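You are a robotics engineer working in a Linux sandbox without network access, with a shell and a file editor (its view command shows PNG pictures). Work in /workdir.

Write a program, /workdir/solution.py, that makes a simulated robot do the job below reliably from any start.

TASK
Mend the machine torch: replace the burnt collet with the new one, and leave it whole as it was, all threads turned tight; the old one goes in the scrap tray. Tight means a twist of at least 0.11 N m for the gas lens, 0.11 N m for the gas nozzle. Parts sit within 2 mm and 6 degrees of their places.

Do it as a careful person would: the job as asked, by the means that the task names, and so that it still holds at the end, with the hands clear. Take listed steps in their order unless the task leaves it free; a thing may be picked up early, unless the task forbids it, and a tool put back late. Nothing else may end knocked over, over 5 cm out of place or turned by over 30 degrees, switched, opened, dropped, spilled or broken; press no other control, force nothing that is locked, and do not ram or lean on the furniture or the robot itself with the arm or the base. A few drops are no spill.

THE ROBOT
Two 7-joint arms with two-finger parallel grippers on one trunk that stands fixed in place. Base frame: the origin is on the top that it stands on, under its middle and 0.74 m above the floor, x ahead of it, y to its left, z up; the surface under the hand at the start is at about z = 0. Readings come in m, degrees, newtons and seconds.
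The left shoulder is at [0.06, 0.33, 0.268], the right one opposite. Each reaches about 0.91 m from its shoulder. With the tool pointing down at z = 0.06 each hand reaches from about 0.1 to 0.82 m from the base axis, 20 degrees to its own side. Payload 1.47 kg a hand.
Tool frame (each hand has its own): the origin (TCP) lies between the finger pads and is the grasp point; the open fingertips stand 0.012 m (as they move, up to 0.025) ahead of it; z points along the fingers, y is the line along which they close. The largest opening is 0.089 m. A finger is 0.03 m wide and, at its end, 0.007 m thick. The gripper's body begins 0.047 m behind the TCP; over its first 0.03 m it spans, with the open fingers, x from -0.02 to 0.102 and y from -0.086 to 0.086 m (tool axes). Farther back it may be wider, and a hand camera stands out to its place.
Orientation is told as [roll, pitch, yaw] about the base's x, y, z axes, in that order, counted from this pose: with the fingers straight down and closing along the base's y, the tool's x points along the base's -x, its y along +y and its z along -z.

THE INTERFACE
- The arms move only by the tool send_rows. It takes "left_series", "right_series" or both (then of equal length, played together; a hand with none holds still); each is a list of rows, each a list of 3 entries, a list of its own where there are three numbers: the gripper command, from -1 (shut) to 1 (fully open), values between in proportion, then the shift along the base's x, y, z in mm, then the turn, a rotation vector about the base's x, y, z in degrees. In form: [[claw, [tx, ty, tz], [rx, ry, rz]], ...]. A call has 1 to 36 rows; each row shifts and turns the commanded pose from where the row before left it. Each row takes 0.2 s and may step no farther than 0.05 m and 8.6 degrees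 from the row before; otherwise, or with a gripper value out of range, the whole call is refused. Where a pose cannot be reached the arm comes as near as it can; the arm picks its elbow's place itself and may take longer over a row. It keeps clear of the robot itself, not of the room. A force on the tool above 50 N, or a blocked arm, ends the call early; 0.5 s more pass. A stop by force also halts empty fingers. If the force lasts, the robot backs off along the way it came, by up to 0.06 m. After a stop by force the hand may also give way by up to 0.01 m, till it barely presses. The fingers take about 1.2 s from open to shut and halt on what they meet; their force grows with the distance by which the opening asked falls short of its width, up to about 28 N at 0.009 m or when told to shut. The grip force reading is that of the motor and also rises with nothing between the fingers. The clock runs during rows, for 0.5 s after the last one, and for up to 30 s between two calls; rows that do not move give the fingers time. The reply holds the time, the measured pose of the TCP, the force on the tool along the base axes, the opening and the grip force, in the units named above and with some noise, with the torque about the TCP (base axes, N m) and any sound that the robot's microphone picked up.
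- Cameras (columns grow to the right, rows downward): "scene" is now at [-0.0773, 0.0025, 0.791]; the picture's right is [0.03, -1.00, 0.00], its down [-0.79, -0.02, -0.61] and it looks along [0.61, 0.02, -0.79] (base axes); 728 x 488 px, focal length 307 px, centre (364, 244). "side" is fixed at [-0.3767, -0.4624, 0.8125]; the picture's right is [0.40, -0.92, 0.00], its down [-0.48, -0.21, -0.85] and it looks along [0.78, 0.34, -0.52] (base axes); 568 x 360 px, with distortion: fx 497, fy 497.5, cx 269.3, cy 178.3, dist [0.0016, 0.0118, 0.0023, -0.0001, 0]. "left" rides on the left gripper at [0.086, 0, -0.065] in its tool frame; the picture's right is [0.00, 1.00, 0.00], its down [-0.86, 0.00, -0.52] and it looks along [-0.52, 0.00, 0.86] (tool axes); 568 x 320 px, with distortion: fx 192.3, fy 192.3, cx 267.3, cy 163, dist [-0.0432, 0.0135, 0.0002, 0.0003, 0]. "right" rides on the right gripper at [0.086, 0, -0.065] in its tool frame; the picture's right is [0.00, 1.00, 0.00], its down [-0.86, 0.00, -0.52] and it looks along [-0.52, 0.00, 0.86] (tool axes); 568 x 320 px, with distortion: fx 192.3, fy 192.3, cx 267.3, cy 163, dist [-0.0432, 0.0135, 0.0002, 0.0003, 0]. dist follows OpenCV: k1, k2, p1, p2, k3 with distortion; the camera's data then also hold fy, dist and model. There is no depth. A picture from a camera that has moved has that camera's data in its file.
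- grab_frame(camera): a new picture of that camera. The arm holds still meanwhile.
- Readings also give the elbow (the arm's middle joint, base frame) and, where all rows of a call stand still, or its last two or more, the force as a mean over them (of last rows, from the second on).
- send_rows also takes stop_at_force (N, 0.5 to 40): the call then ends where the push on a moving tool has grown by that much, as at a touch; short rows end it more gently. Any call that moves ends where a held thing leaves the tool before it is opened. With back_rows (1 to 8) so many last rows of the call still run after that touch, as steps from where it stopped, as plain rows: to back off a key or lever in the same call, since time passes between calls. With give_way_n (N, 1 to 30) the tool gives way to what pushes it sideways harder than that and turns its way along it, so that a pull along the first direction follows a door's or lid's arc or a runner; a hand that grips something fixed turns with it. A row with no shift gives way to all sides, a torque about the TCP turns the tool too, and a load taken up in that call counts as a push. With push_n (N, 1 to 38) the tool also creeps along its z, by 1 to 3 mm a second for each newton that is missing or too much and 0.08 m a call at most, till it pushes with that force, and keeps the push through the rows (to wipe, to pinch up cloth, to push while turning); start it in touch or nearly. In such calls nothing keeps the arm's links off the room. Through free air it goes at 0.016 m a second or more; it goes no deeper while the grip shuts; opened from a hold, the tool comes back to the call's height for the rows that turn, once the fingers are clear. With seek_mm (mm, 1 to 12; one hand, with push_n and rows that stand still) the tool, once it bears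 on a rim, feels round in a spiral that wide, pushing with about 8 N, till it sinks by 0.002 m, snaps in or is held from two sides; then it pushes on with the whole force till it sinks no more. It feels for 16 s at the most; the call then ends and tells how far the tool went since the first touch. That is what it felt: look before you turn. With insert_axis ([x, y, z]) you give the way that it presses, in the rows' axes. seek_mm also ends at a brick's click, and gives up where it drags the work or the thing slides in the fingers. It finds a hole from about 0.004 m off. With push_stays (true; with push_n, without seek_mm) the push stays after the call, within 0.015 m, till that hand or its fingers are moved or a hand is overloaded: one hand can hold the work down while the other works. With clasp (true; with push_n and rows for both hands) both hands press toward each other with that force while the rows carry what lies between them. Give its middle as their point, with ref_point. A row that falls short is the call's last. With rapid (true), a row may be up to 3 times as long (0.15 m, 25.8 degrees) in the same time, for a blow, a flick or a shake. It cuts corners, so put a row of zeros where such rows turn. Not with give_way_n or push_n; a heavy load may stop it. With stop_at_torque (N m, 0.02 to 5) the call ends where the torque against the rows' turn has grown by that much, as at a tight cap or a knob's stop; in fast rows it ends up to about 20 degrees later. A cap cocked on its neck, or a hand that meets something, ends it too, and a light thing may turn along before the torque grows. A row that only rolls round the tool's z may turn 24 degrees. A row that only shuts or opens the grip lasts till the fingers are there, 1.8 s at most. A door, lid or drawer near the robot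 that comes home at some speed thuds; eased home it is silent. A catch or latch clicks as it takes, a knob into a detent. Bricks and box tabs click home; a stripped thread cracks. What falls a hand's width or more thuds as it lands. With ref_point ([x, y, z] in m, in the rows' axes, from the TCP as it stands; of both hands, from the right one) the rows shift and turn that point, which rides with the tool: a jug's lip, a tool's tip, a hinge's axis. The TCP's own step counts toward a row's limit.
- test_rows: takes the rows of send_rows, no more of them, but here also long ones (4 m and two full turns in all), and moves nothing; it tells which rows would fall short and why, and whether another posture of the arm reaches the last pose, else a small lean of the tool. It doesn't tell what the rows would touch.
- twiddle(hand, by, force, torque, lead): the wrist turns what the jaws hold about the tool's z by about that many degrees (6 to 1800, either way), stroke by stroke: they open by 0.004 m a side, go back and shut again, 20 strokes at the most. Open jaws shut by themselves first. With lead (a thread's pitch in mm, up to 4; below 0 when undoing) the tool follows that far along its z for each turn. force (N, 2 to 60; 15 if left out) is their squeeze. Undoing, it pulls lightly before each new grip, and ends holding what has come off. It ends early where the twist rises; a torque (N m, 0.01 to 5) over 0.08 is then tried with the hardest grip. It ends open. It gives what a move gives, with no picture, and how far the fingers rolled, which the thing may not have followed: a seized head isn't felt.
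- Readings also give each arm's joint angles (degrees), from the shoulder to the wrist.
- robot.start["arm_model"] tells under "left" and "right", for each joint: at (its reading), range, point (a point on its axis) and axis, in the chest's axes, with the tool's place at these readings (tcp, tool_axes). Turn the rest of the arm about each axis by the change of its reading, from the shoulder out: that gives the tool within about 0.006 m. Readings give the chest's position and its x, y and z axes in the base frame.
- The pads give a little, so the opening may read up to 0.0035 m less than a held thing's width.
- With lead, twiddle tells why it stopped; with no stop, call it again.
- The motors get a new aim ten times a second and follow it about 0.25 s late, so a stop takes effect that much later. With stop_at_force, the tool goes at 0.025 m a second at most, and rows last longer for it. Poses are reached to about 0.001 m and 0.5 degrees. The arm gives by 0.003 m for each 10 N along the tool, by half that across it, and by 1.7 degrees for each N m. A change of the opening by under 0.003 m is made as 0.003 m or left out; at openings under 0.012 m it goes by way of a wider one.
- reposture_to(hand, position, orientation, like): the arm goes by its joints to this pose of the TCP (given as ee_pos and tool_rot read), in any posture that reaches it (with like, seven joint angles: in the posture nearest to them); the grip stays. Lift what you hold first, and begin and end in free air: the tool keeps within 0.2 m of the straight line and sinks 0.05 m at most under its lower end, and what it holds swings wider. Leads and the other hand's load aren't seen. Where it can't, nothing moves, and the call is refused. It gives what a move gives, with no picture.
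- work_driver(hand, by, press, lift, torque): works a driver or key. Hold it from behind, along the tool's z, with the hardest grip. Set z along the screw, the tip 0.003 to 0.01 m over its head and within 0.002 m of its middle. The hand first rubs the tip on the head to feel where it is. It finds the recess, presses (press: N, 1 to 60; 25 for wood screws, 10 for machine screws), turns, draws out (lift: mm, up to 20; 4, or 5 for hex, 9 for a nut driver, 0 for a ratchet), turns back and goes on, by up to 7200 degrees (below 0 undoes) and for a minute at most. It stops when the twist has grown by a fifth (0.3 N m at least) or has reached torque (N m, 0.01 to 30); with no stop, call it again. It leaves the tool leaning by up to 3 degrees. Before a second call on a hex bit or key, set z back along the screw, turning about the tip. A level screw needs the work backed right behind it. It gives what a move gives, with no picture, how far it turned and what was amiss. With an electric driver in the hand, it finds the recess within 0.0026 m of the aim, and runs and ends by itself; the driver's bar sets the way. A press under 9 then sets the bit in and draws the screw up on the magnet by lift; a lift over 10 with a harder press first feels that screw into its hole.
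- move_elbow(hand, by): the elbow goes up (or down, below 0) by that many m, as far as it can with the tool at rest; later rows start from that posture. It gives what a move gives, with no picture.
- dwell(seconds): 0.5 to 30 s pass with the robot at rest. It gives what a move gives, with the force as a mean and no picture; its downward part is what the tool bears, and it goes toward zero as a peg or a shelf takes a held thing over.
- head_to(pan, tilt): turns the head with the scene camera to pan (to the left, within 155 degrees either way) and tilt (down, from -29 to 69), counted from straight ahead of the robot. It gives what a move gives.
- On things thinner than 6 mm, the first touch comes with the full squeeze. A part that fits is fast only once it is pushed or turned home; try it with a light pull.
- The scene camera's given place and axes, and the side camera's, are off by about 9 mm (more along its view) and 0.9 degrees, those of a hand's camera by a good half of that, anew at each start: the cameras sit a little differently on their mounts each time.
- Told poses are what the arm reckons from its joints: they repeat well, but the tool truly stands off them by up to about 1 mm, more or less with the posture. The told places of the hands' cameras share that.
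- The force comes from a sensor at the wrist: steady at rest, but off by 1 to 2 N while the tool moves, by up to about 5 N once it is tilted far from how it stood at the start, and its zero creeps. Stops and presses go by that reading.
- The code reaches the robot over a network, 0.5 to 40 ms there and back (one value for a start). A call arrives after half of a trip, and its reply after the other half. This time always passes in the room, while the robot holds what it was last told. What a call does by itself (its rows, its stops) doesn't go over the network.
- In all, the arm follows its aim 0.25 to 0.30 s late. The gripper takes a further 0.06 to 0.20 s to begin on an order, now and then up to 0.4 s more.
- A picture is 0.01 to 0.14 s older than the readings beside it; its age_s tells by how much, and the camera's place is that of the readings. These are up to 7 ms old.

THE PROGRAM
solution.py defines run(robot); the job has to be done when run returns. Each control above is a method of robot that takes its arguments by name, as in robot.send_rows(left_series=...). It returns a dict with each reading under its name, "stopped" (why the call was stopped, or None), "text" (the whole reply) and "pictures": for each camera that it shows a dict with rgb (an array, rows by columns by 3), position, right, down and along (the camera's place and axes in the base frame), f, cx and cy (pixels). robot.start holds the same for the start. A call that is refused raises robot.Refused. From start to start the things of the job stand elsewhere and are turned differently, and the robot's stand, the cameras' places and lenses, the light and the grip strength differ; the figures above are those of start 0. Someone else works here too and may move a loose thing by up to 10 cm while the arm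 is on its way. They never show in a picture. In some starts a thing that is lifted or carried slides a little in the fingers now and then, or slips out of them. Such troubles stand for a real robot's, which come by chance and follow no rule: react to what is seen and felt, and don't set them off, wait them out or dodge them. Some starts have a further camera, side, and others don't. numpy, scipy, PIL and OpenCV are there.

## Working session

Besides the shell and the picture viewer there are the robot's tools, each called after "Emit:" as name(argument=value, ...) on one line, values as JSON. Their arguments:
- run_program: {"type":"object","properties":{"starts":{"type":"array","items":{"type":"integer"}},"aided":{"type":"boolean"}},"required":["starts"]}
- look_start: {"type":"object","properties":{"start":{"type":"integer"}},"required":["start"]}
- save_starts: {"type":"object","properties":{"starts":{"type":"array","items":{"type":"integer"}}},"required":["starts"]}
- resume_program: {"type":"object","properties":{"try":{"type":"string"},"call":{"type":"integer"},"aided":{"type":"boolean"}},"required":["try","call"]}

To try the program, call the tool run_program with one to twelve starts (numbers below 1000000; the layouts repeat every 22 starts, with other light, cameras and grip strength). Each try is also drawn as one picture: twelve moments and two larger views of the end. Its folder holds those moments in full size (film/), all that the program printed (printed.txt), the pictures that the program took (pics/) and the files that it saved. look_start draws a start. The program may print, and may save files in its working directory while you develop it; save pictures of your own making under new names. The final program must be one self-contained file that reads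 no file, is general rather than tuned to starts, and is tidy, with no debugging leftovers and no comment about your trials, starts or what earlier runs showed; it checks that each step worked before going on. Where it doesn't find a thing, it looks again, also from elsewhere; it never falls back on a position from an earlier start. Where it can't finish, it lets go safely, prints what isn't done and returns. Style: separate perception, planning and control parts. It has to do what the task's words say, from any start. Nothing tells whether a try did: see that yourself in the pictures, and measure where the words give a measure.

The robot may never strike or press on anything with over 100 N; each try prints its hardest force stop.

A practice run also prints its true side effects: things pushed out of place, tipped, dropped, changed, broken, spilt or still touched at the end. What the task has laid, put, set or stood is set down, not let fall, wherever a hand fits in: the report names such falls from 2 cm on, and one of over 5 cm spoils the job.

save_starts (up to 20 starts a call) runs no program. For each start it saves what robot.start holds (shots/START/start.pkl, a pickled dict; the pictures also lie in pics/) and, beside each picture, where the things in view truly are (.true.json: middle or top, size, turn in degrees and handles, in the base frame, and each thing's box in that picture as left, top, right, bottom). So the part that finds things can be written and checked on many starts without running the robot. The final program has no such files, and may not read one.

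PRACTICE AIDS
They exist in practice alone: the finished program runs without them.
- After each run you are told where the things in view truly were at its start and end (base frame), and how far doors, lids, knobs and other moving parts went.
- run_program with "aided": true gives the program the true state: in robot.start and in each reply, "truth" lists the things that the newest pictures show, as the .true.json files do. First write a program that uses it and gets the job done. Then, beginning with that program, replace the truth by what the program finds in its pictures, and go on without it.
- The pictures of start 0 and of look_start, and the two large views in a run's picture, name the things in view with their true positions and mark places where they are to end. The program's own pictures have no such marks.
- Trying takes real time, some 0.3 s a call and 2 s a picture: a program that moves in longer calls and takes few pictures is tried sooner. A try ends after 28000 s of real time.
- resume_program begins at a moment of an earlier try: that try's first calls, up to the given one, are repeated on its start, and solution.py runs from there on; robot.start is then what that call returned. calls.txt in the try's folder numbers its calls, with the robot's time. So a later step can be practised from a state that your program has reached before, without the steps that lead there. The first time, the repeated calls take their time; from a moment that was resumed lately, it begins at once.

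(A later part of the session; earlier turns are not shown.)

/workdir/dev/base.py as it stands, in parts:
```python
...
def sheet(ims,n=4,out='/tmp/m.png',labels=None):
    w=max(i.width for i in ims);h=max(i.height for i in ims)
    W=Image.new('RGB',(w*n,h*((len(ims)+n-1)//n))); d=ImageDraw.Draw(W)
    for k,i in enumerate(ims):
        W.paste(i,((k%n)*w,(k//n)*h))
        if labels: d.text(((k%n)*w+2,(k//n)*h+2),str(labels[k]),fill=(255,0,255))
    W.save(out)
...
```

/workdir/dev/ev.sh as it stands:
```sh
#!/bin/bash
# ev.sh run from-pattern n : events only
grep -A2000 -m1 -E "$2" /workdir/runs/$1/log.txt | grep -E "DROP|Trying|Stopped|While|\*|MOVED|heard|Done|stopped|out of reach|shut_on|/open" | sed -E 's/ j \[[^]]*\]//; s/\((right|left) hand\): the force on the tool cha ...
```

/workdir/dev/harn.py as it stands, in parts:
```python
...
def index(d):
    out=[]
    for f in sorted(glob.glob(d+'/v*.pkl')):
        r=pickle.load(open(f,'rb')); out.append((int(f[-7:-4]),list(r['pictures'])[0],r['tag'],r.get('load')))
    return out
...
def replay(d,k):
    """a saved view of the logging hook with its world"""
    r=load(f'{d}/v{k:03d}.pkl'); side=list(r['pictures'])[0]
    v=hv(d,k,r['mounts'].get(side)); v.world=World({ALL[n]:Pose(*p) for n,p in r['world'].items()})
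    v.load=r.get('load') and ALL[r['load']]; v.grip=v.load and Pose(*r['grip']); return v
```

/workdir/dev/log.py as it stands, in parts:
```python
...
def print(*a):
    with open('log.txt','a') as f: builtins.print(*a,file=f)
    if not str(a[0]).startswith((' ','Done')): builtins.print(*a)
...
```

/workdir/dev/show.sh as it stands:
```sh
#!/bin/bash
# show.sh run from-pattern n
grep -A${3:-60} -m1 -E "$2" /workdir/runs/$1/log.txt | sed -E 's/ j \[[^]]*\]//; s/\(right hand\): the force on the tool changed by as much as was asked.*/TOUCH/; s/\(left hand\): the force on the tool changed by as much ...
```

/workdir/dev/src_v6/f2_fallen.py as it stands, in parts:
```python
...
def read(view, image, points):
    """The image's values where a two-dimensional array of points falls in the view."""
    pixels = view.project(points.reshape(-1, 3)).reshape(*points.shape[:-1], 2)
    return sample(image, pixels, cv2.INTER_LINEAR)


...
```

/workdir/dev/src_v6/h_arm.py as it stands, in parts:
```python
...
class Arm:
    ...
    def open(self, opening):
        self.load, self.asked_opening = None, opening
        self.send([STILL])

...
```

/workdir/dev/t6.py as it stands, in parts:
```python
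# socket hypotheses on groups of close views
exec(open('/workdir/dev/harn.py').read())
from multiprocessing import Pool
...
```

View /workdir/runs/030_start701/film.png

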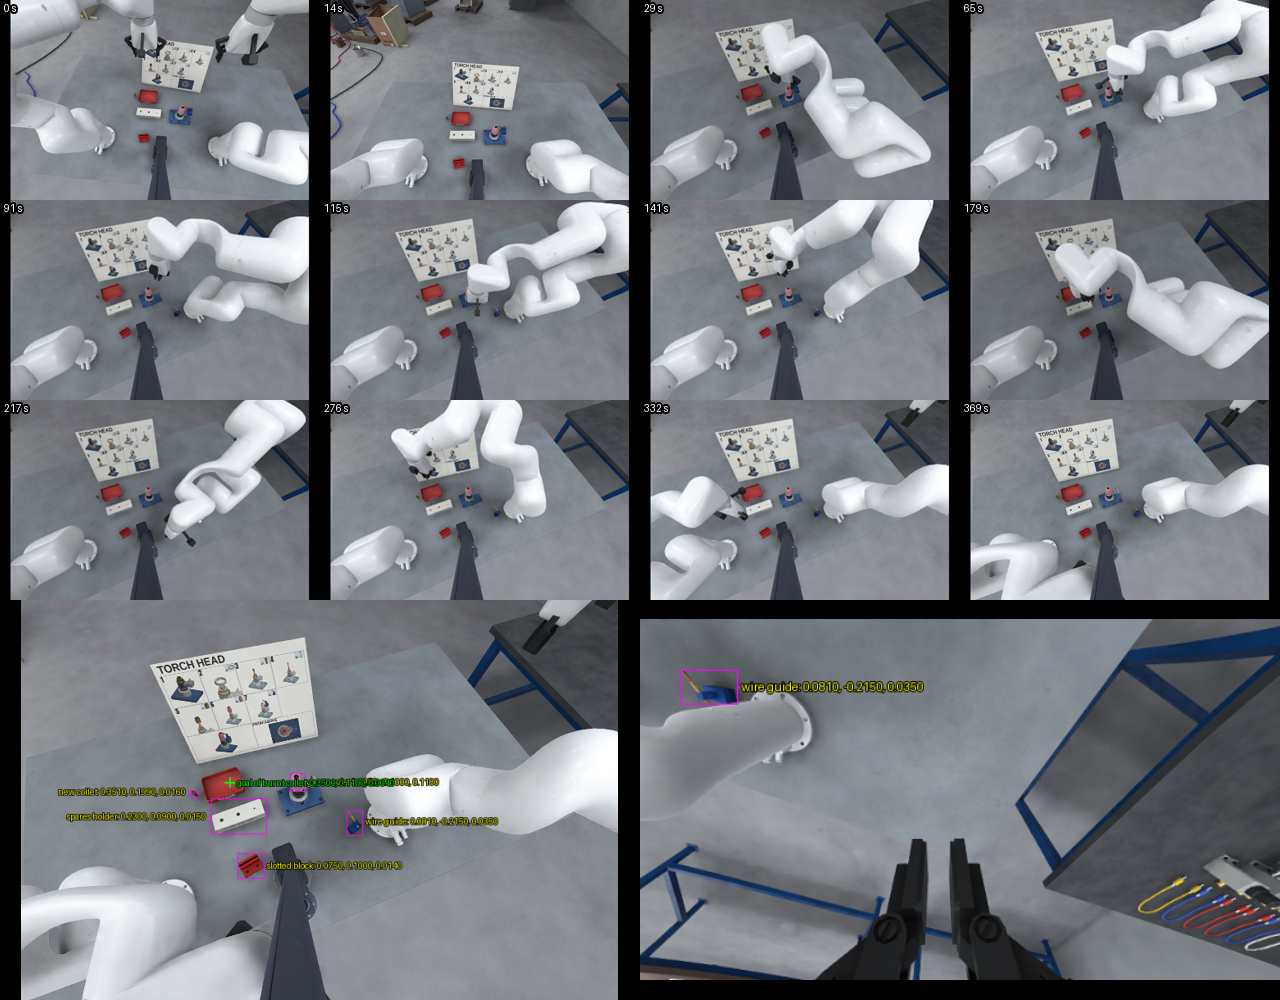

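```bash
cd /workdir; dev/show.sh 030_start704 "transfer/pick/shut_on" 32 200; echo; dev/ev.sh 030_start705 "DROP wire guide" 12; cat > /tmp/a.py <<'EOF'
exec(open('/workdir/dev/harn.py').read())
ims=[];lab=[]
d='/workdir/runs/030_start704'
for k in range(9,15):
    v=replay(d,k); ims.append(Image.fromarray(np.asarray(v.r['pic']['rgb']))); lab.append(k)
sheet(ims,3,labels=lab)
EOF
python3 /tmp/a.py
```

```text
      r transfer/pick/shut_on 1 t 62.1 p [0.6458, -0.0755, 0.1197] e [ 0.  -0.3  0.2] r [-0.2, 0.1, 179.8] F [-0.1, -0.1, 0.2] Tz 0.0 w 0.036 
      r pick/feel/follow 6 t 63.9 p [0.6463, -0.0754, 0.144] e [ 0.5 -0.2  0.3] r [-0.2, 0.1, 179.8] F [-0.1, 0.0, -0.7] Tz 0.0 w 0.036 
      r move/go/follow 2 t 65.1 p [0.6462, -0.0751, 0.1622] e [0. 0. 0.] r [-0.2, 0.2, 179.8] F [0.0, 0.2, 0.0] Tz 0.0 w 0.0248 stopped in row 2 (right hand): the held thing left the tool; the command
Trying again, since the wire guide has left the fingers.
      r transfer/free_hand/open 1 t 66.5 p [0.6462, -0.0752, 0.162] e [ 0.  -0.1 -0.2] r [-0.2, 0.2, 179.8] F [0.1, -0.2, 0.1] Tz 0.0 w 0.0367 
      r move/go/follow 3 t 67.6 p [0.6465, -0.0748, 0.212] e [ 0.3  0.3 -0.2] r [-0.2, 0.2, 179.8] F [0.0, -0.2, 0.0] Tz 0.0 w 0.0367 
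      r travel/go/follow 14 t 71.0 p [0.675, -0.1615, 0.2294] e [-0.1 -0.1 -0.6] r [-0.2, 0.1, 108.6] F [0.1, -0.1, 0.0] Tz -0.01 w 0.0367 
   v009 right look_at
      r travel/go/follow 17 t 75.0 p [0.6745, -0.0624, 0.2294] e [-0.1  0.3 -0.6] r [-0.2, 0.1, -156.5] F [0.1, -0.1, 0.1] Tz 0.0 w 0.0367 
   v010 right look_at
      r travel/go/follow 17 t 79.0 p [0.603, 0.0051, 0.2299] e [ 0.2  0.2 -0.1] r [0.2, -0.1, -61.4] F [0.1, -0.3, 0.0] Tz 0.0 w 0.0367 
   v011 right look_at
      r travel/go/follow 29 t 85.5 p [0.6519, -0.0928, 0.2141] e [-0.1  0.4 -0.3] r [0.1, 0.0, 108.5] F [0.1, -0.2, 0.2] Tz 0.0 w 0.0367 
   v012 right look_at
      r travel/go/follow 17 t 89.5 p [0.6637, -0.0676, 0.2138] e [ 0.3 -0.  -0.6] r [0.1, 0.0, -156.5] F [0.1, 0.0, 0.0] Tz 0.0 w 0.0367 
   v013 right look_at
      r travel/go/follow 17 t 93.5 p [0.6372, -0.0585, 0.2141] e [ 0.3 -0.  -0.3] r [0.2, 0.1, -61.4] F [0.3, -0.2, 0.2] Tz 0.0 w 0.0367 
   v014 right look_at
   * find_part False wire guide cpu 0.3
      r travel/go/follow 30 t 100.4 p [0.6506, -0.1411, 0.1935] e [ 0.3 -0.  -0.7] r [0.1, -0.1, 104.6] F [0.3, -0.3, 0.1] Tz 0.0 w 0.0367 
   v015 right look_at
      r travel/go/follow 17 t 104.4 p [0.6635, -0.1165, 0.194] e [ 0.  -0.1 -0.2] r [0.1, -0.1, -160.4] F [-0.1, 0.0, -0.1] Tz 0.0 w 0.0367 
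   v016 right look_at
      r travel/go/follow 17 t 108.4 p [0.6383, -0.1057, 0.1934] e [ 0.6 -0.3 -0.8] r [0.0, 0.0, -65.5] F [0.1, -0.2, 0.3] Tz -0.01 w 0.0367 
   v017 right look_at
   * find_part False wire guide cpu 0.1
      r travel/go/follow 29 t 114.9 p [0.6073, -0.0076, 0.153] e [ 0.2 -0.   0.1] r [0.1, -0.2, 117.5] F [0.2, -0.4, 0.2] Tz -0.01 w 0.0367 
   v018 right look_at
      r travel/go/follow 17 t 118.9 p [0.6152, 0.0198, 0.1526] e [ 0.7  0.4 -0.3] r [0.0, -0.1, -147.8] F [0.1, -0.3, 0.1] Tz 0.0 w 0.0367 
   v019 right look_at
      r travel/go/follow 17 t 122.9 p [0.5868, 0.024, 0.1527] e [-0.2 -0.4 -0.2] r [0.2, 0.1, -52.5] F [0.2, -0.3, 0.2] Tz 0.0 w 0.0367 
   v020 right look_at
   * find_part False wire guide cpu 0.1

DROP wire guide [ 0.6097 -0.0527  0.1652]
      r put/carry/open 1 t 932.3 p [0.6094, -0.0529, 0.1999] r [-0.1, -0.1, -163.8] F [0.0, -0.4, 0.0] w 0.0476 heard: thud
      r put/carry/open 1 t 933.8 p [0.6094, -0.053, 0.1998] r [-0.1, -0.1, -163.8] F [0.0, -0.5, -0.1] w 0.0 
Trying again, since the wire guide has left the fingers.
      r transfer/free_hand/open 1 t 935.0 p [0.6094, -0.053, 0.1997] r [-0.1, -0.1, -163.8] F [0.0, -0.3, -0.1] w 0.012 
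   MOVED leaflet [0.737, 0.205, 0.133] [0.738, 0.21, 0.133] 4.0 0
   * find_part False wire guide
   * find_part False wire guide
   * find_part False wire guide
   * find_part False wire guide
   * find_part False wire guide
   * find_part False wire guide
```

View /tmp/m.png

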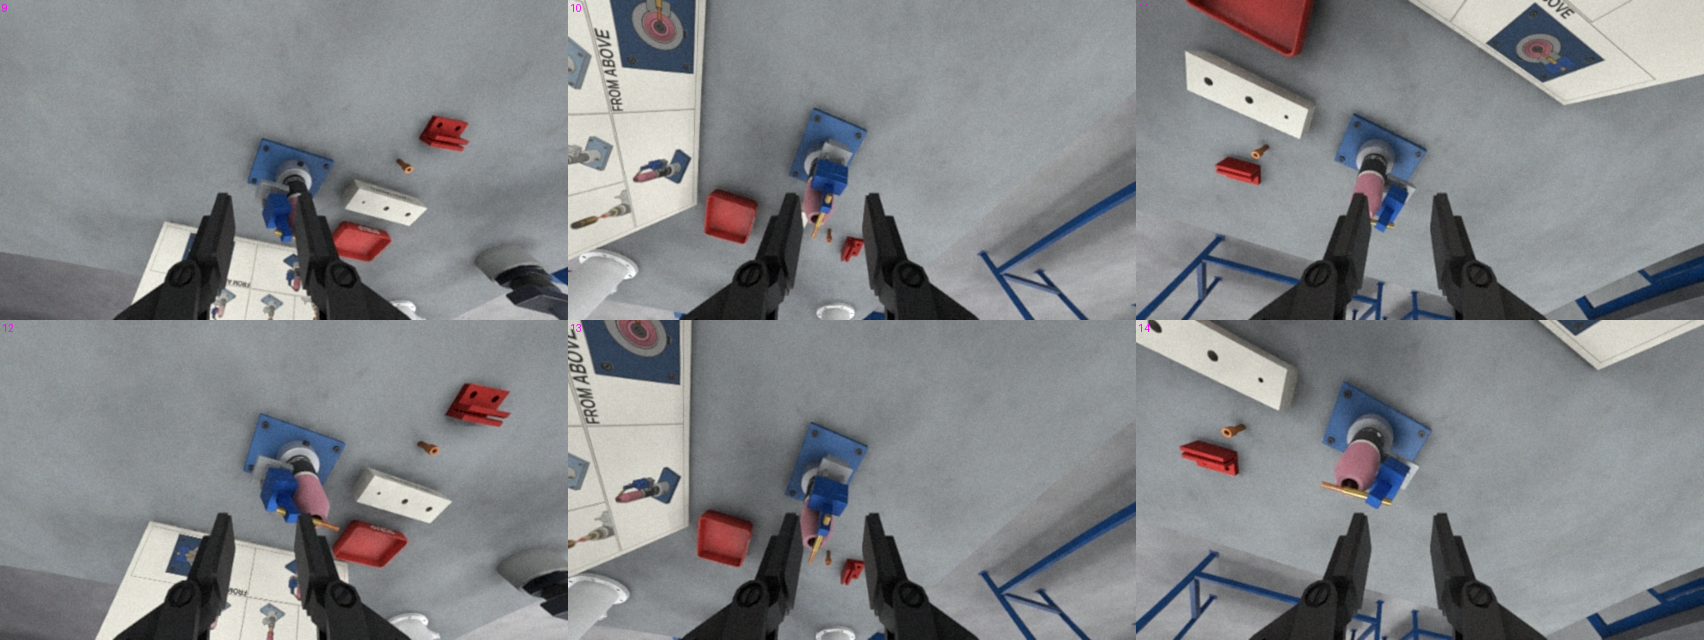

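```bash
cd /workdir; grep -n -E "stopped" runs/030_start707/log.txt | grep -v "as much as was asked" | grep -v "torque" | cut -c1-420; grep -n "MOVED" runs/030_start707/log.txt runs/030_start708/log.txt runs/030_start709/log.txt | cut -c1-160; cat > /tmp/a.py <<'EOF'
exec(open('/workdir/dev/harn.py').read())
ims=[];lab=[]
d='/workdir/runs/030_start705'
ks=[k for k,s,t,l in index(d) if t=='look_at']
L=open(d+'/log.txt').read().split('DROP wire guide')[1]
import re
ks=[int(x) for x in re.findall(r'   v(\d+)',L)][:12]
for k in ks:
    v=replay(d,k); ims.append(Image.fromarray(np.asarray(v.r['pic']['rgb']))); lab.append(k)
print(v.r['T'].get('wire guide'))
sheet(ims,3,labels=lab)
EOF
python3 /tmp/a.py
```

```text
91:      l travel/go/follow 43 t 190.8 p [0.2581, -0.2058, 0.0196] e [0. 0. 0.] r [0.0, 0.0, 17.5] F [0.1, 0.0, 2.5] Tz 0.03 w 0.0668 j [64, 35, 6, 103, -5, 40, -89] stops so far: 1, the hardest at 54 N | stopped in row 7 (left hand): the force on the tool passed its limit at 54 N (the readings are from after the stop); the commanded pose is now the measured one
434:      r travel/go/follow 35 t 830.7 p [0.6113, -0.148, 0.1512] e [0. 0. 0.] r [0.1, -0.1, -171.9] F [-0.4, -0.1, 0.4] Tz -0.01 w 0.0 j [15, 25, 3, 96, -2, 58, 11] heard: thud | stops so far: 1, the hardest at 54 N | stopped in row 18 (right hand): the held thing left the tool; the commanded pose is now the measured one
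463:      r travel/go/follow 18 t 884.1 p [0.5091, -0.1658, 0.1478] e [0. 0. 0.] r [-0.1, 0.0, 173.2] F [-0.3, -0.5, 0.6] Tz 0.01 w 0.0 j [11, 7, 8, 122, -1, 50, 27] stops so far: 1, the hardest at 54 N | stopped in row 5 (right hand): the held thing left the tool; the commanded pose is now the measured one
745:      r put/insert/seek 2 t 1370.2 p [0.6921, -0.0248, 0.1203] e [0. 0. 0.] r [-0.1, 10.7, 179.8] F [-0.9, 0.1, 0.9] Tz 0.0 w 0.036 j [21, 45, 8, 71, -13, 54, 33] the right tool went since the first touch: [-0.0008, -0.0006, 0.0001] | stops so far: 1, the hardest at 54 N | stopped in row 2 (right hand): it sank and bears again, or is held from two sides; the commanded pose is now the measured one
runs/030_start707/log.txt:43:   MOVED new collet [0.608, 0.09, 0.016] [0.623, 0.091, 0.005] -72.0 85
runs/030_start707/log.txt:398:   MOVED burnt collet [0.65, -0.025, 0.102] [0.838, -0.346, 0.005] -111.0 85
runs/030_start707/log.txt:419:   MOVED wire guide [0.652, -0.195, 0.035] [0.713, -0.158, 0.035] 93.0 0
runs/030_start707/log.txt:502:   MOVED scrap tray [0.44, 0.1, 0.013] [0.443, 0.095, 0.013] 0.0 0
runs/030_start708/log.txt:490:   MOVED burnt collet [0.441, 0.05, 0.02] [0.41, 0.05, 0.009] 89.0 85
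runs/030_start708/log.txt:491:   MOVED scrap tray [0.44, 0.05, 0.013] [0.425, 0.049, 0.013] 2.0 0
runs/030_start708/log.txt:524:   MOVED gas nozzle [0.58, 0.113, 0.017] [0.578, 0.073, 0.018] -108.0 90
{'name': 'wire guide', 'centre': [0.598, 0.037, 0.012], 'size': [0.053, 0.036, 0.07], 'yaw': 134.0, 'tilt': 67, 'foot_top_z': [-0.026, 0.05]}
```

View /tmp/m.png

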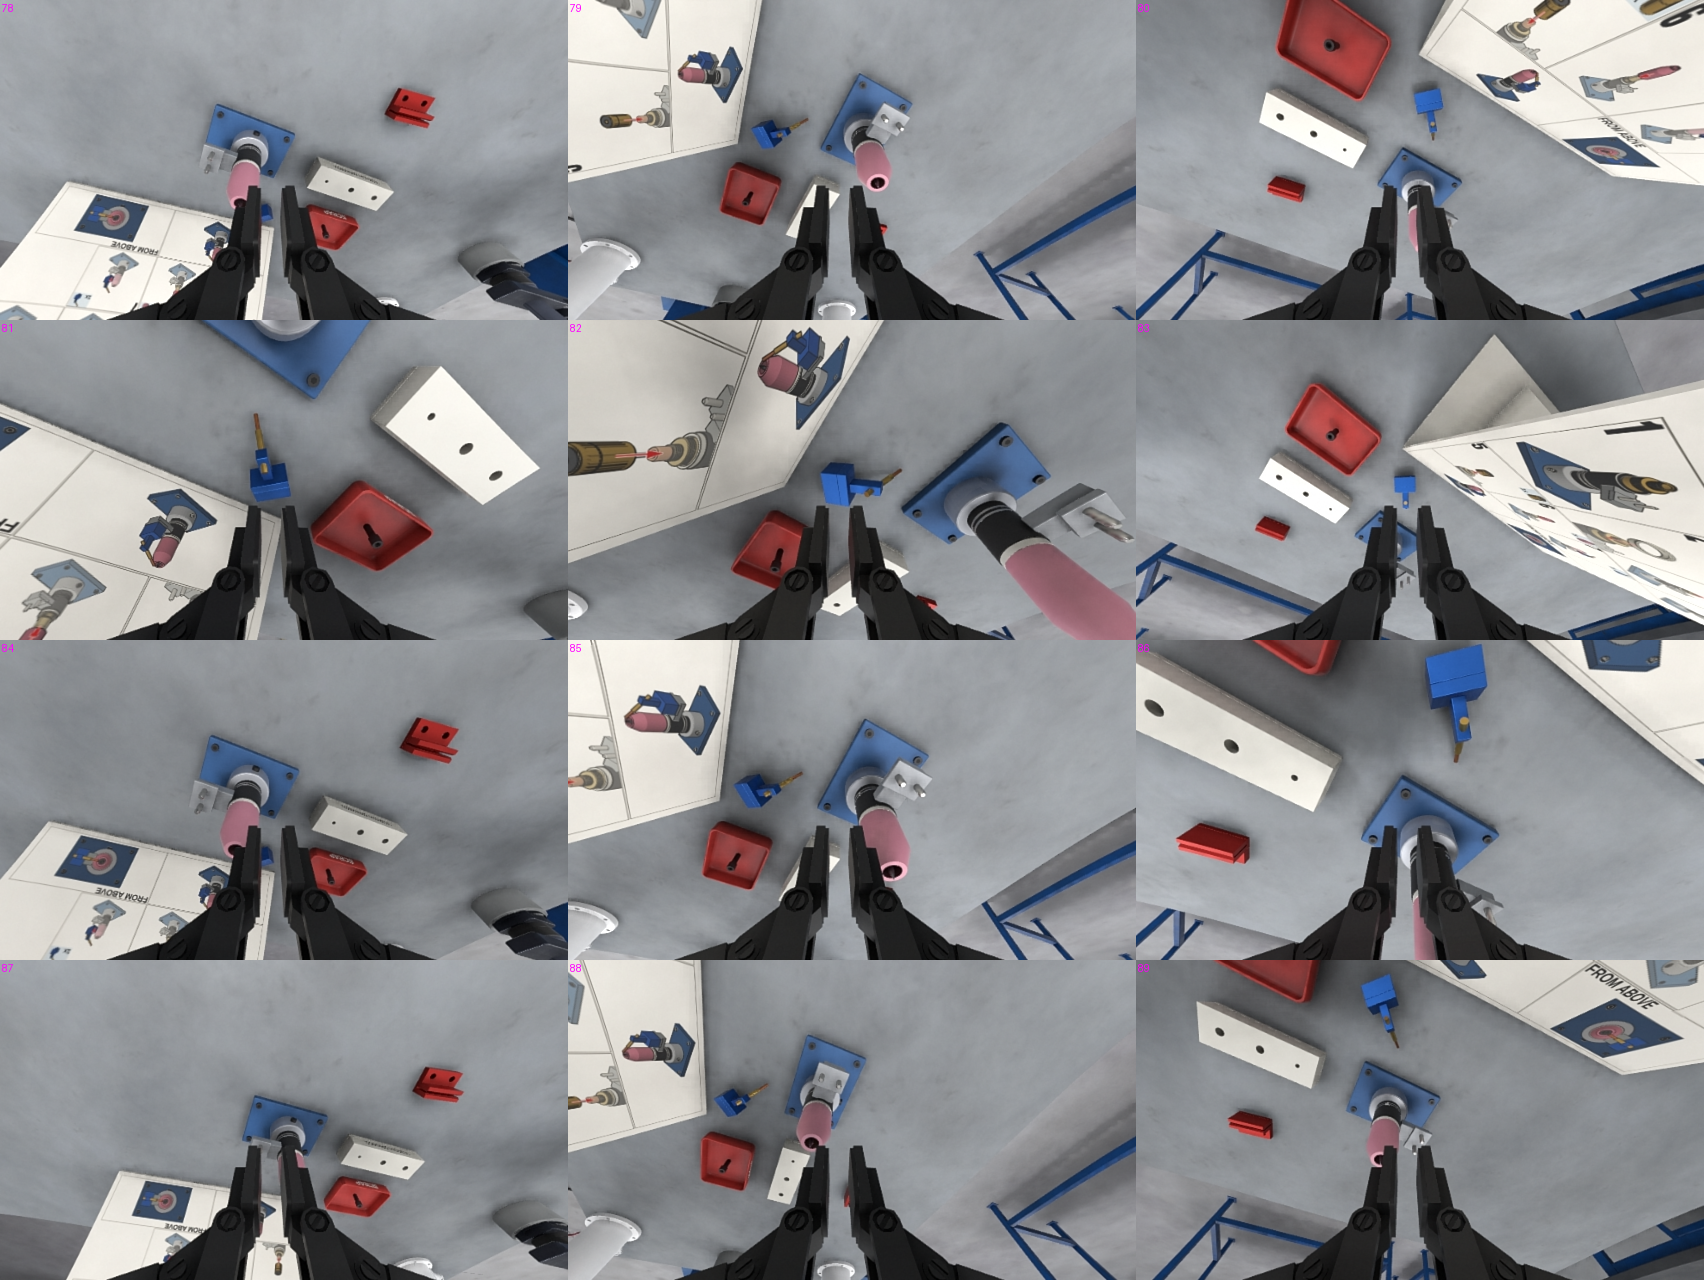

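```bash
cd /workdir && wc -l src/* && cat src/a_head* src/b_shapes* src/c_things*
```

```text
    34 src/a_head.py
    98 src/b_shapes.py
   226 src/c_things.py
   170 src/d_view.py
   179 src/e_fit.py
   150 src/f1_find.py
   100 src/f2_fallen.py
   156 src/f3_eyes.py
   385 src/g_plan.py
   144 src/h_arm.py
   426 src/i_job.py
  2068 total
"""Replace the burnt collet of a machine torch.

The torch is taken apart from the top (wire guide, gas nozzle, gas lens, electrode,
collet) and built up again in the order of its leaflet. The file has five parts:
the shapes of things, perception, planning, control, and the job itself.
Lengths are in metres and angles in degrees.
"""
from dataclasses import dataclass, field, replace
from functools import cached_property
from itertools import product

import cv2
import numpy as np
from scipy.optimize import least_squares
from scipy.spatial import ConvexHull
from scipy.spatial.transform import Rotation


class Trouble(Exception):
    """A step has failed, and trying it again has not helped."""


class Setback(Exception):
    """A step has failed, but may work from its beginning again."""


class Slip(Setback):
    """A part has left the fingers at this place."""

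    def __init__(self, part, place):
        super().__init__(f"the {part.name} has left the fingers")
        self.place = place


# ----------------------------------------------------------------------------
# Shapes
# ----------------------------------------------------------------------------

UP = np.array([0.0, 0.0, 1.0])


def turn(axis, degrees):
    """The rotation matrix of a turn about the x, y or z axis."""
    c, s = np.cos(np.radians(degrees)), np.sin(np.radians(degrees))
    i, j = {"x": (1, 2), "y": (2, 0), "z": (0, 1)}[axis]
    matrix = np.eye(3)
    matrix[i, i], matrix[i, j], matrix[j, i], matrix[j, j] = c, -s, s, c
    return matrix


def wrap(degrees):
    return (degrees + 180.0) % 360.0 - 180.0


def heading(vector):
    return float(np.degrees(np.arctan2(vector[1], vector[0])))


def apart(a, b):
    """The level distance between two points."""
    return float(np.hypot(a[0] - b[0], a[1] - b[1]))


class Pose:
    """A place and three axes. Calling it carries points out of its frame."""

    def __init__(self, place=(0.0, 0.0, 0.0), axes=None):
        self.place = np.array(place, float)
        self.axes = np.eye(3) if axes is None else np.array(axes, float)

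    @classmethod
    def level(cls, x, y, z=0.0, yaw=0.0):
        return cls((x, y, z), turn("z", yaw))

    def __call__(self, points):
        return np.asarray(points, float) @ self.axes.T + self.place

    def __mul__(self, other):
        return Pose(self(other.place), self.axes @ other.axes)

    def inverse(self):
        return Pose(-self.place @ self.axes, self.axes.T)

    def shifted(self, shift):
        return Pose(self.place + shift, self.axes)

    def raised(self, height):
        return self.shifted(height * UP)

    @property
    def yaw(self):
        return heading(self.axes[:, 0])


def angle(a, b):
    return float(np.degrees(np.arctan2(np.linalg.norm(np.cross(a, b)), np.dot(a, b))))


def swung(a, b):
    """The rotation matrix of the least turn that takes direction a to b."""
    hinge = np.cross(a, b)
    return Rotation.from_rotvec(angle(a, b) * hinge / (np.linalg.norm(hinge) + 1e-18), degrees=True).as_matrix()


def upright(pose):
    return pose.axes[2, 2] > 0.9


def block(xs, ys, zs):
    """The corners of a box. Every shape is a list of such convex pieces."""
    return np.array([(x, y, z) for x in xs for y in ys for z in zs], float)


def lathed(*profile, sides=32):
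    """A convex piece of revolution about z, from its (radius, height) pairs."""
    angles = np.arange(sides) * 2 * np.pi / sides
    ring = np.column_stack([np.cos(angles), np.sin(angles)])
    return np.vstack([np.column_stack([r * ring, np.full(sides, z)]) for r, z in profile])


def rod(start, end, radius):
    """A round bar between two points of the x-z plane."""
    (x0, z0), (x1, z1) = start, end
    length = np.hypot(x1 - x0, z1 - z0)
    lean = np.degrees(np.arctan2(x1 - x0, z1 - z0))
    return Pose((x0, 0, z0), turn("y", lean))(lathed((radius, 0), (radius, length), sides=12))


def placed(shape, pose):
    return [pose(piece) for piece in shape]


def disc(radius, x, z):
    return lathed((radius, z), sides=16) + (x, 0, 0)


@dataclass(frozen=True, eq=False)
class Thing:
    """A thing in its own frame: the origin in the middle of its foot, z up."""
    name: str
    painted: dict           # its pieces by their colour, the main colour first
    plain: tuple = ()       # pieces whose colour tells nothing
    marks: dict = field(default_factory=dict)   # flat patches on its top, by their colour
    symmetry: float = 360   # the turn after which it looks the same; 0 if it is round

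    @property
    def colour(self):
        return next(iter(self.painted))

    @cached_property
    def shape(self):
        return [piece for pieces in self.painted.values() for piece in pieces] + list(self.plain)

    @cached_property
    def areas(self):
        """The mean silhouette of each piece of the main colour."""
        return np.array([ConvexHull(piece).area / 4 for piece in self.painted[self.colour]])

    @cached_property
    def middle(self):
        middles = [(piece.min(0) + piece.max(0)) / 2 for piece in self.painted[self.colour]]
        return np.average(middles, axis=0, weights=self.areas)

    @cached_property
    def height(self):
        return float(np.vstack(self.shape)[:, 2].max())

    @cached_property
    def faces(self):
        return [np.unique(ConvexHull(piece).equations.round(6), axis=0) for piece in self.shape]

    @cached_property
    def skin(self):
        """For each colour: points strewn evenly over its surface, and their outward normals."""
        hulls = {colour: [ConvexHull(piece) for piece in pieces] for colour, pieces in self.painted.items()}
        sizes = {colour: np.sqrt(sum(hull.area for hull in hulls[colour])) for colour in hulls}
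        skin = {}
        for colour, size in sizes.items():
            corners = np.vstack([hull.points[hull.simplices] for hull in hulls[colour]])
            sides = corners[:, 1:] - corners[:, :1]
            ends = np.cumsum(np.linalg.norm(np.cross(sides[:, 0], sides[:, 1]), axis=1))
            count = int(400 * size / sum(sizes.values()))   # so a small colour counts for more than its area
            faces = np.searchsorted(ends, (np.arange(count) + 0.5) * ends[-1] / count)
            shares = np.outer(np.arange(count), (0.7549, 0.5698)) % 1
            shares = np.where(shares.sum(1, keepdims=True) > 1, 1 - shares, shares)
            points = corners[faces, 0] + (shares[..., None] * sides[faces]).sum(1)
            normals = np.vstack([hull.equations[:, :3] for hull in hulls[colour]])[faces]
            for point, normal, gap in zip(points, normals, self.distance(points + 0.0002 * normals)):
                marks = [mark for mark, discs in self.marks.items() for flat in discs
                         if np.linalg.norm(point - flat.mean(0)) < np.ptp(flat[:, 0]) / 2]
                if gap > 0:
                    skin.setdefault(marks[0] if marks else colour, []).append((point, normal))
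        return {colour: np.swapaxes(pairs, 0, 1) for colour, pairs in skin.items()}

    def distance(self, points):
        """How far each point of its own frame lies outside it, never overstated."""
        return np.min([(points @ faces[:, :3].T + faces[:, 3]).max(1) for faces in self.faces], axis=0)


@dataclass(frozen=True, eq=False)
class Part(Thing):
    """A thing that belongs on the torch."""
    symmetry: float = 0
    seat: tuple = ()        # its origin in the torch's frame
    pinch: float = 0.0      # the fingertips' height over its foot in an upright grasp
    holds: tuple = ()       # how far from its foot it may be taken when it has fallen
    taper: float = 0.0      # how much narrower than its widest it may be there
    entry: float = 0.0      # how far over its seat it is free to move sideways
    thread: float = 0.0     # the length of its thread
    sides: tuple = (turn("y", 90),)     # how it is turned when it lies

    @property
    def attitudes(self):
        """Every way in which it may rest."""
        return np.eye(3), turn("y", 180), *self.sides

    def ends(self, direction):
        """Where fingers that shut along this direction of its own frame meet it."""
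        reach = np.vstack(self.painted[self.colour]) @ direction
        return np.array([reach.min(), reach.max()])

    def span(self, direction):
        return float(np.ptp(self.ends(direction)))

    def top(self, pose):
        return float(pose(np.vstack(self.shape))[:, 2].max())

    def bottom(self, pose):
        return float(pose(np.vstack(self.shape))[:, 2].min())

    def unspun(self, pose):
        """The same pose, with a round part spun about its axis till its y is level."""
        axis = pose.axes[:, 2]
        return pose if self.symmetry else Pose(pose.place, turn("z", heading(axis)) @ turn("y", angle(axis, UP)))

    def at_rest(self, spot, axes):
        """Its pose when it is turned like this and rests on a spot of level ground."""
        pose = Pose(axes=axes)
        return pose.shifted(np.subtract(spot, (*pose(self.middle)[:2], self.bottom(pose))))

    def levelled(self, pose, sides):
        """How it is turned once it has tipped from this pose onto the nearest of these sides."""
        axes = self.unspun(pose).axes
        return swung(max((axes @ side[2] for side in sides), key=lambda vector: vector[2]), UP) @ axes


THREAD_PITCH = 0.0015
COLLET = [lathed((0.0031, 0), (0.0043, 0.0012), (0.0043, 0.021)), lathed((0.0064, 0.021), (0.0064, 0.031))]
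GUIDE = Part("wire guide",
             {"navy": [block((-0.012, 0.012), (-0.018, 0.018), (0, 0.026)),
                       block((-0.0044, 0.0059), (-0.005, 0.005), (0.026, 0.056))],
              "brass": [rod((-0.005, 0.0527), (-0.0235, 0.061), 0.003)]},
             (rod((0.013, 0.0445), (0.006, 0.0477), 0.003), rod((-0.0235, 0.061), (-0.0385, 0.068), 0.002)),
             symmetry=360, seat=(0.047, 0, 0.085), pinch=0.010, holds=(0.014, 0.022, 0.006), entry=0.017,
             sides=(turn("y", 90), turn("y", -69), turn("x", 90), turn("x", -90)))
NOZZLE = Part("gas nozzle", {"pink": [lathed((0.018, 0), (0.018, 0.0374), (0.0105, 0.054))]},
              marks={"dark": [disc(0.007, 0, 0.054)]},
              seat=(0, 0, 0.091), pinch=0.011, holds=(0.022, 0.033, 0.008), entry=0.062, thread=0.0045)
LENS = Part("gas lens", {"brass": [lathed((0.011, 0), (0.011, 0.026))]}, (lathed((0.0095, 0.025), (0.0095, 0.026)),),
            {"grey": [disc(0.0095, 0, 0.026)]},
            seat=(0, 0, 0.099), pinch=0.006, holds=(0.013, 0.022, 0.004), entry=0.054, thread=0.0045)
ELECTRODE = Part("electrode", {"dim": [lathed((0.001, 0), (0.002, 0.0013), (0.002, 0.033), sides=12),
                                       lathed((0.002, 0.033), (0.002, 0.060), (0.0003, 0.067), sides=12)]},
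                 seat=(0, 0, 0.085), pinch=0.040, holds=(0.049, 0.057, 0.035, 0.020, 0.008), entry=0.032)
BAND = (0, 0, 0.003)    # the middle of the violet band at the electrode's foot
BARE_ELECTRODE = Thing("bare electrode", {"violet": [lathed((0.0017, 0.001), (0.002, 0.005), sides=12)],
                                          "wiry": [lathed((0.0015, 0.005), (0.0015, 0.062), sides=12)]})
OLD_COLLET = Part("burnt collet", {"dark": COLLET},
                  seat=(0, 0, 0.086), pinch=0.0225, holds=(0.026, 0.005), taper=0.0042, entry=0.020,
                  sides=(turn("y", 84),))
NEW_COLLET = replace(OLD_COLLET, name="new collet", painted={"copper": COLLET})

# The torch without its loose parts, on its plate; x points to the wire guide's bracket.
TORCH = Thing("torch",
              {"blue": [np.vstack([block((-0.060, 0.070), (-0.045, 0.045), (0, 0.0104)),
                                   block((-0.0584, 0.0684), (-0.0434, 0.0434), (0.012,))])],
               "brass": [lathed((0.014, 0.091), (0.014, 0.098)), lathed((0.008, 0.098), (0.008, 0.106))]},
              (lathed((0.028, 0.012), (0.028, 0.036)), lathed((0.019, 0.036), (0.019, 0.091)),
               block((0.015, 0.060), (-0.013, 0.013), (0.068, 0.078)),
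               block((0.034, 0.060), (-0.019, 0.019), (0.078, 0.085))))
HOLDER = Thing("spares holder", {"cream": [block((-0.075, 0.075), (-0.025, 0.025), (0, 0.030))]},
               marks={"dim": [disc(0.003, 0.05, 0.030), disc(0.005, 0, 0.030), disc(0.005, -0.05, 0.030)]},
               symmetry=180)
TRAY = Thing("scrap tray",
             {"red": [block((-0.060, 0.060), (-0.045, 0.045), (0, 0.004)),
                      *(block((0.056 * side, 0.060 * side), (-0.045, 0.045), (0, 0.025)) for side in (-1, 1)),
                      *(block((-0.060, 0.060), (0.041 * side, 0.045 * side), (0, 0.025)) for side in (-1, 1))]},
             symmetry=180)
SLOTTED_BLOCK = Thing("slotted block", {"red": [block((-0.028, 0.028), (-0.020, 0.020), (0, 0.027))]}, symmetry=180)
LEAFLET = Thing("leaflet",
                {"paper": [np.vstack([block((-0.21, 0.21), (-0.096, -0.093), (0,)),
                                      block((-0.21, 0.21), (0.042, 0.046), (0.265,))]),
                           block((-0.21, 0.21), (-0.093, 0.096), (0, 0.003))]})
BENCH = Thing("bench", {"grey": [block((-2, 2), (-2, 2), (-1, 0))]})
HEAD_POST = Thing("head post", {"dark": [lathed((0.065, 0), (0.065, 0.02), sides=12),
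                                         lathed((0.035, 0), (0.035, 0.8), sides=12)]})
ARM_FOOT = Thing("arm's foot", {"white": [lathed((0.07, 0), (0.07, 0.2), sides=12)]})
RESTING_ARM = Thing("resting arm", {"white": [lathed((0.07, 0), (0.12, 0.22), (0.12, 0.6), sides=12)]})
HOLE_DEPTH = 0.024
GROUNDS = {None: 0.0, TRAY: 0.004, TORCH: 0.012, HOLDER: 0.030}     # the height at which each bears a loose part


def torch_with(parts):
    """The torch with these parts (part: pose in its frame) on it, as one thing."""
    painted, plain = {colour: list(pieces) for colour, pieces in TORCH.painted.items()}, list(TORCH.plain)
    for part, pose in parts.items():
        plain += placed(part.plain, pose)
        for colour, pieces in part.painted.items():
            (painted.setdefault(colour, []) if colour in HUES else plain).extend(placed(pieces, pose))
    return Thing("torch", painted, tuple(plain))


class World(dict):
    """The pose of each thing that is not in a hand."""

    def without(self, *things):
        return {thing: pose for thing, pose in self.items() if thing not in things}

    def seat(self, part):
        return self[TORCH] * Pose(part.seat)

    def small_hole(self):
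        """The electrode's pose in the holder."""
        return self[HOLDER] * Pose((0.05, 0, HOLDER.height - HOLE_DEPTH))

    def sockets(self, part):
        """The poses in which the torch or the holder may hold this part."""
        return [self.seat(part), *([self.seat(part).raised(part.thread)] if part.thread else []),
                *([self.small_hole()] if part is ELECTRODE else [])]

    def bearer(self, place):
        """The thing that this place lies in or over; None for the bare bench."""
        for thing in (TORCH, HOLDER, TRAY):
            if thing in self and np.all(np.abs(self[thing].inverse()(place) - thing.shape[0].mean(0))[:2]
                                        < np.ptp(thing.shape[0], axis=0)[:2] / 2):
                return thing
        return None

    def socket(self, pose):
        """The thing that holds a part with this pose on a seat or in a hole; None if the part is loose."""
        bearer, height = self.bearer(pose.place), pose.place[2]
        held = (bearer is TORCH and height > 0.05) or (bearer is HOLDER and height < 0.02)
        return bearer if held and upright(pose) else None

    def riders(self, thing):
        return [part for part, pose in self.items() if isinstance(part, Part) and self.bearer(pose.place) is thing]

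    def fitted(self):
        """The parts that sit on the torch, with their poses in its frame."""
        return {part: self[TORCH].inverse() * self[part] for part in self.riders(TORCH) if self.socket(self[part])}

    def move(self, thing, pose):
        """Notes a thing's new pose; the parts that it bears go with it."""
        for part in self.riders(thing):
            self[part] = pose * self[thing].inverse() * self[part]
        self[thing] = pose
```

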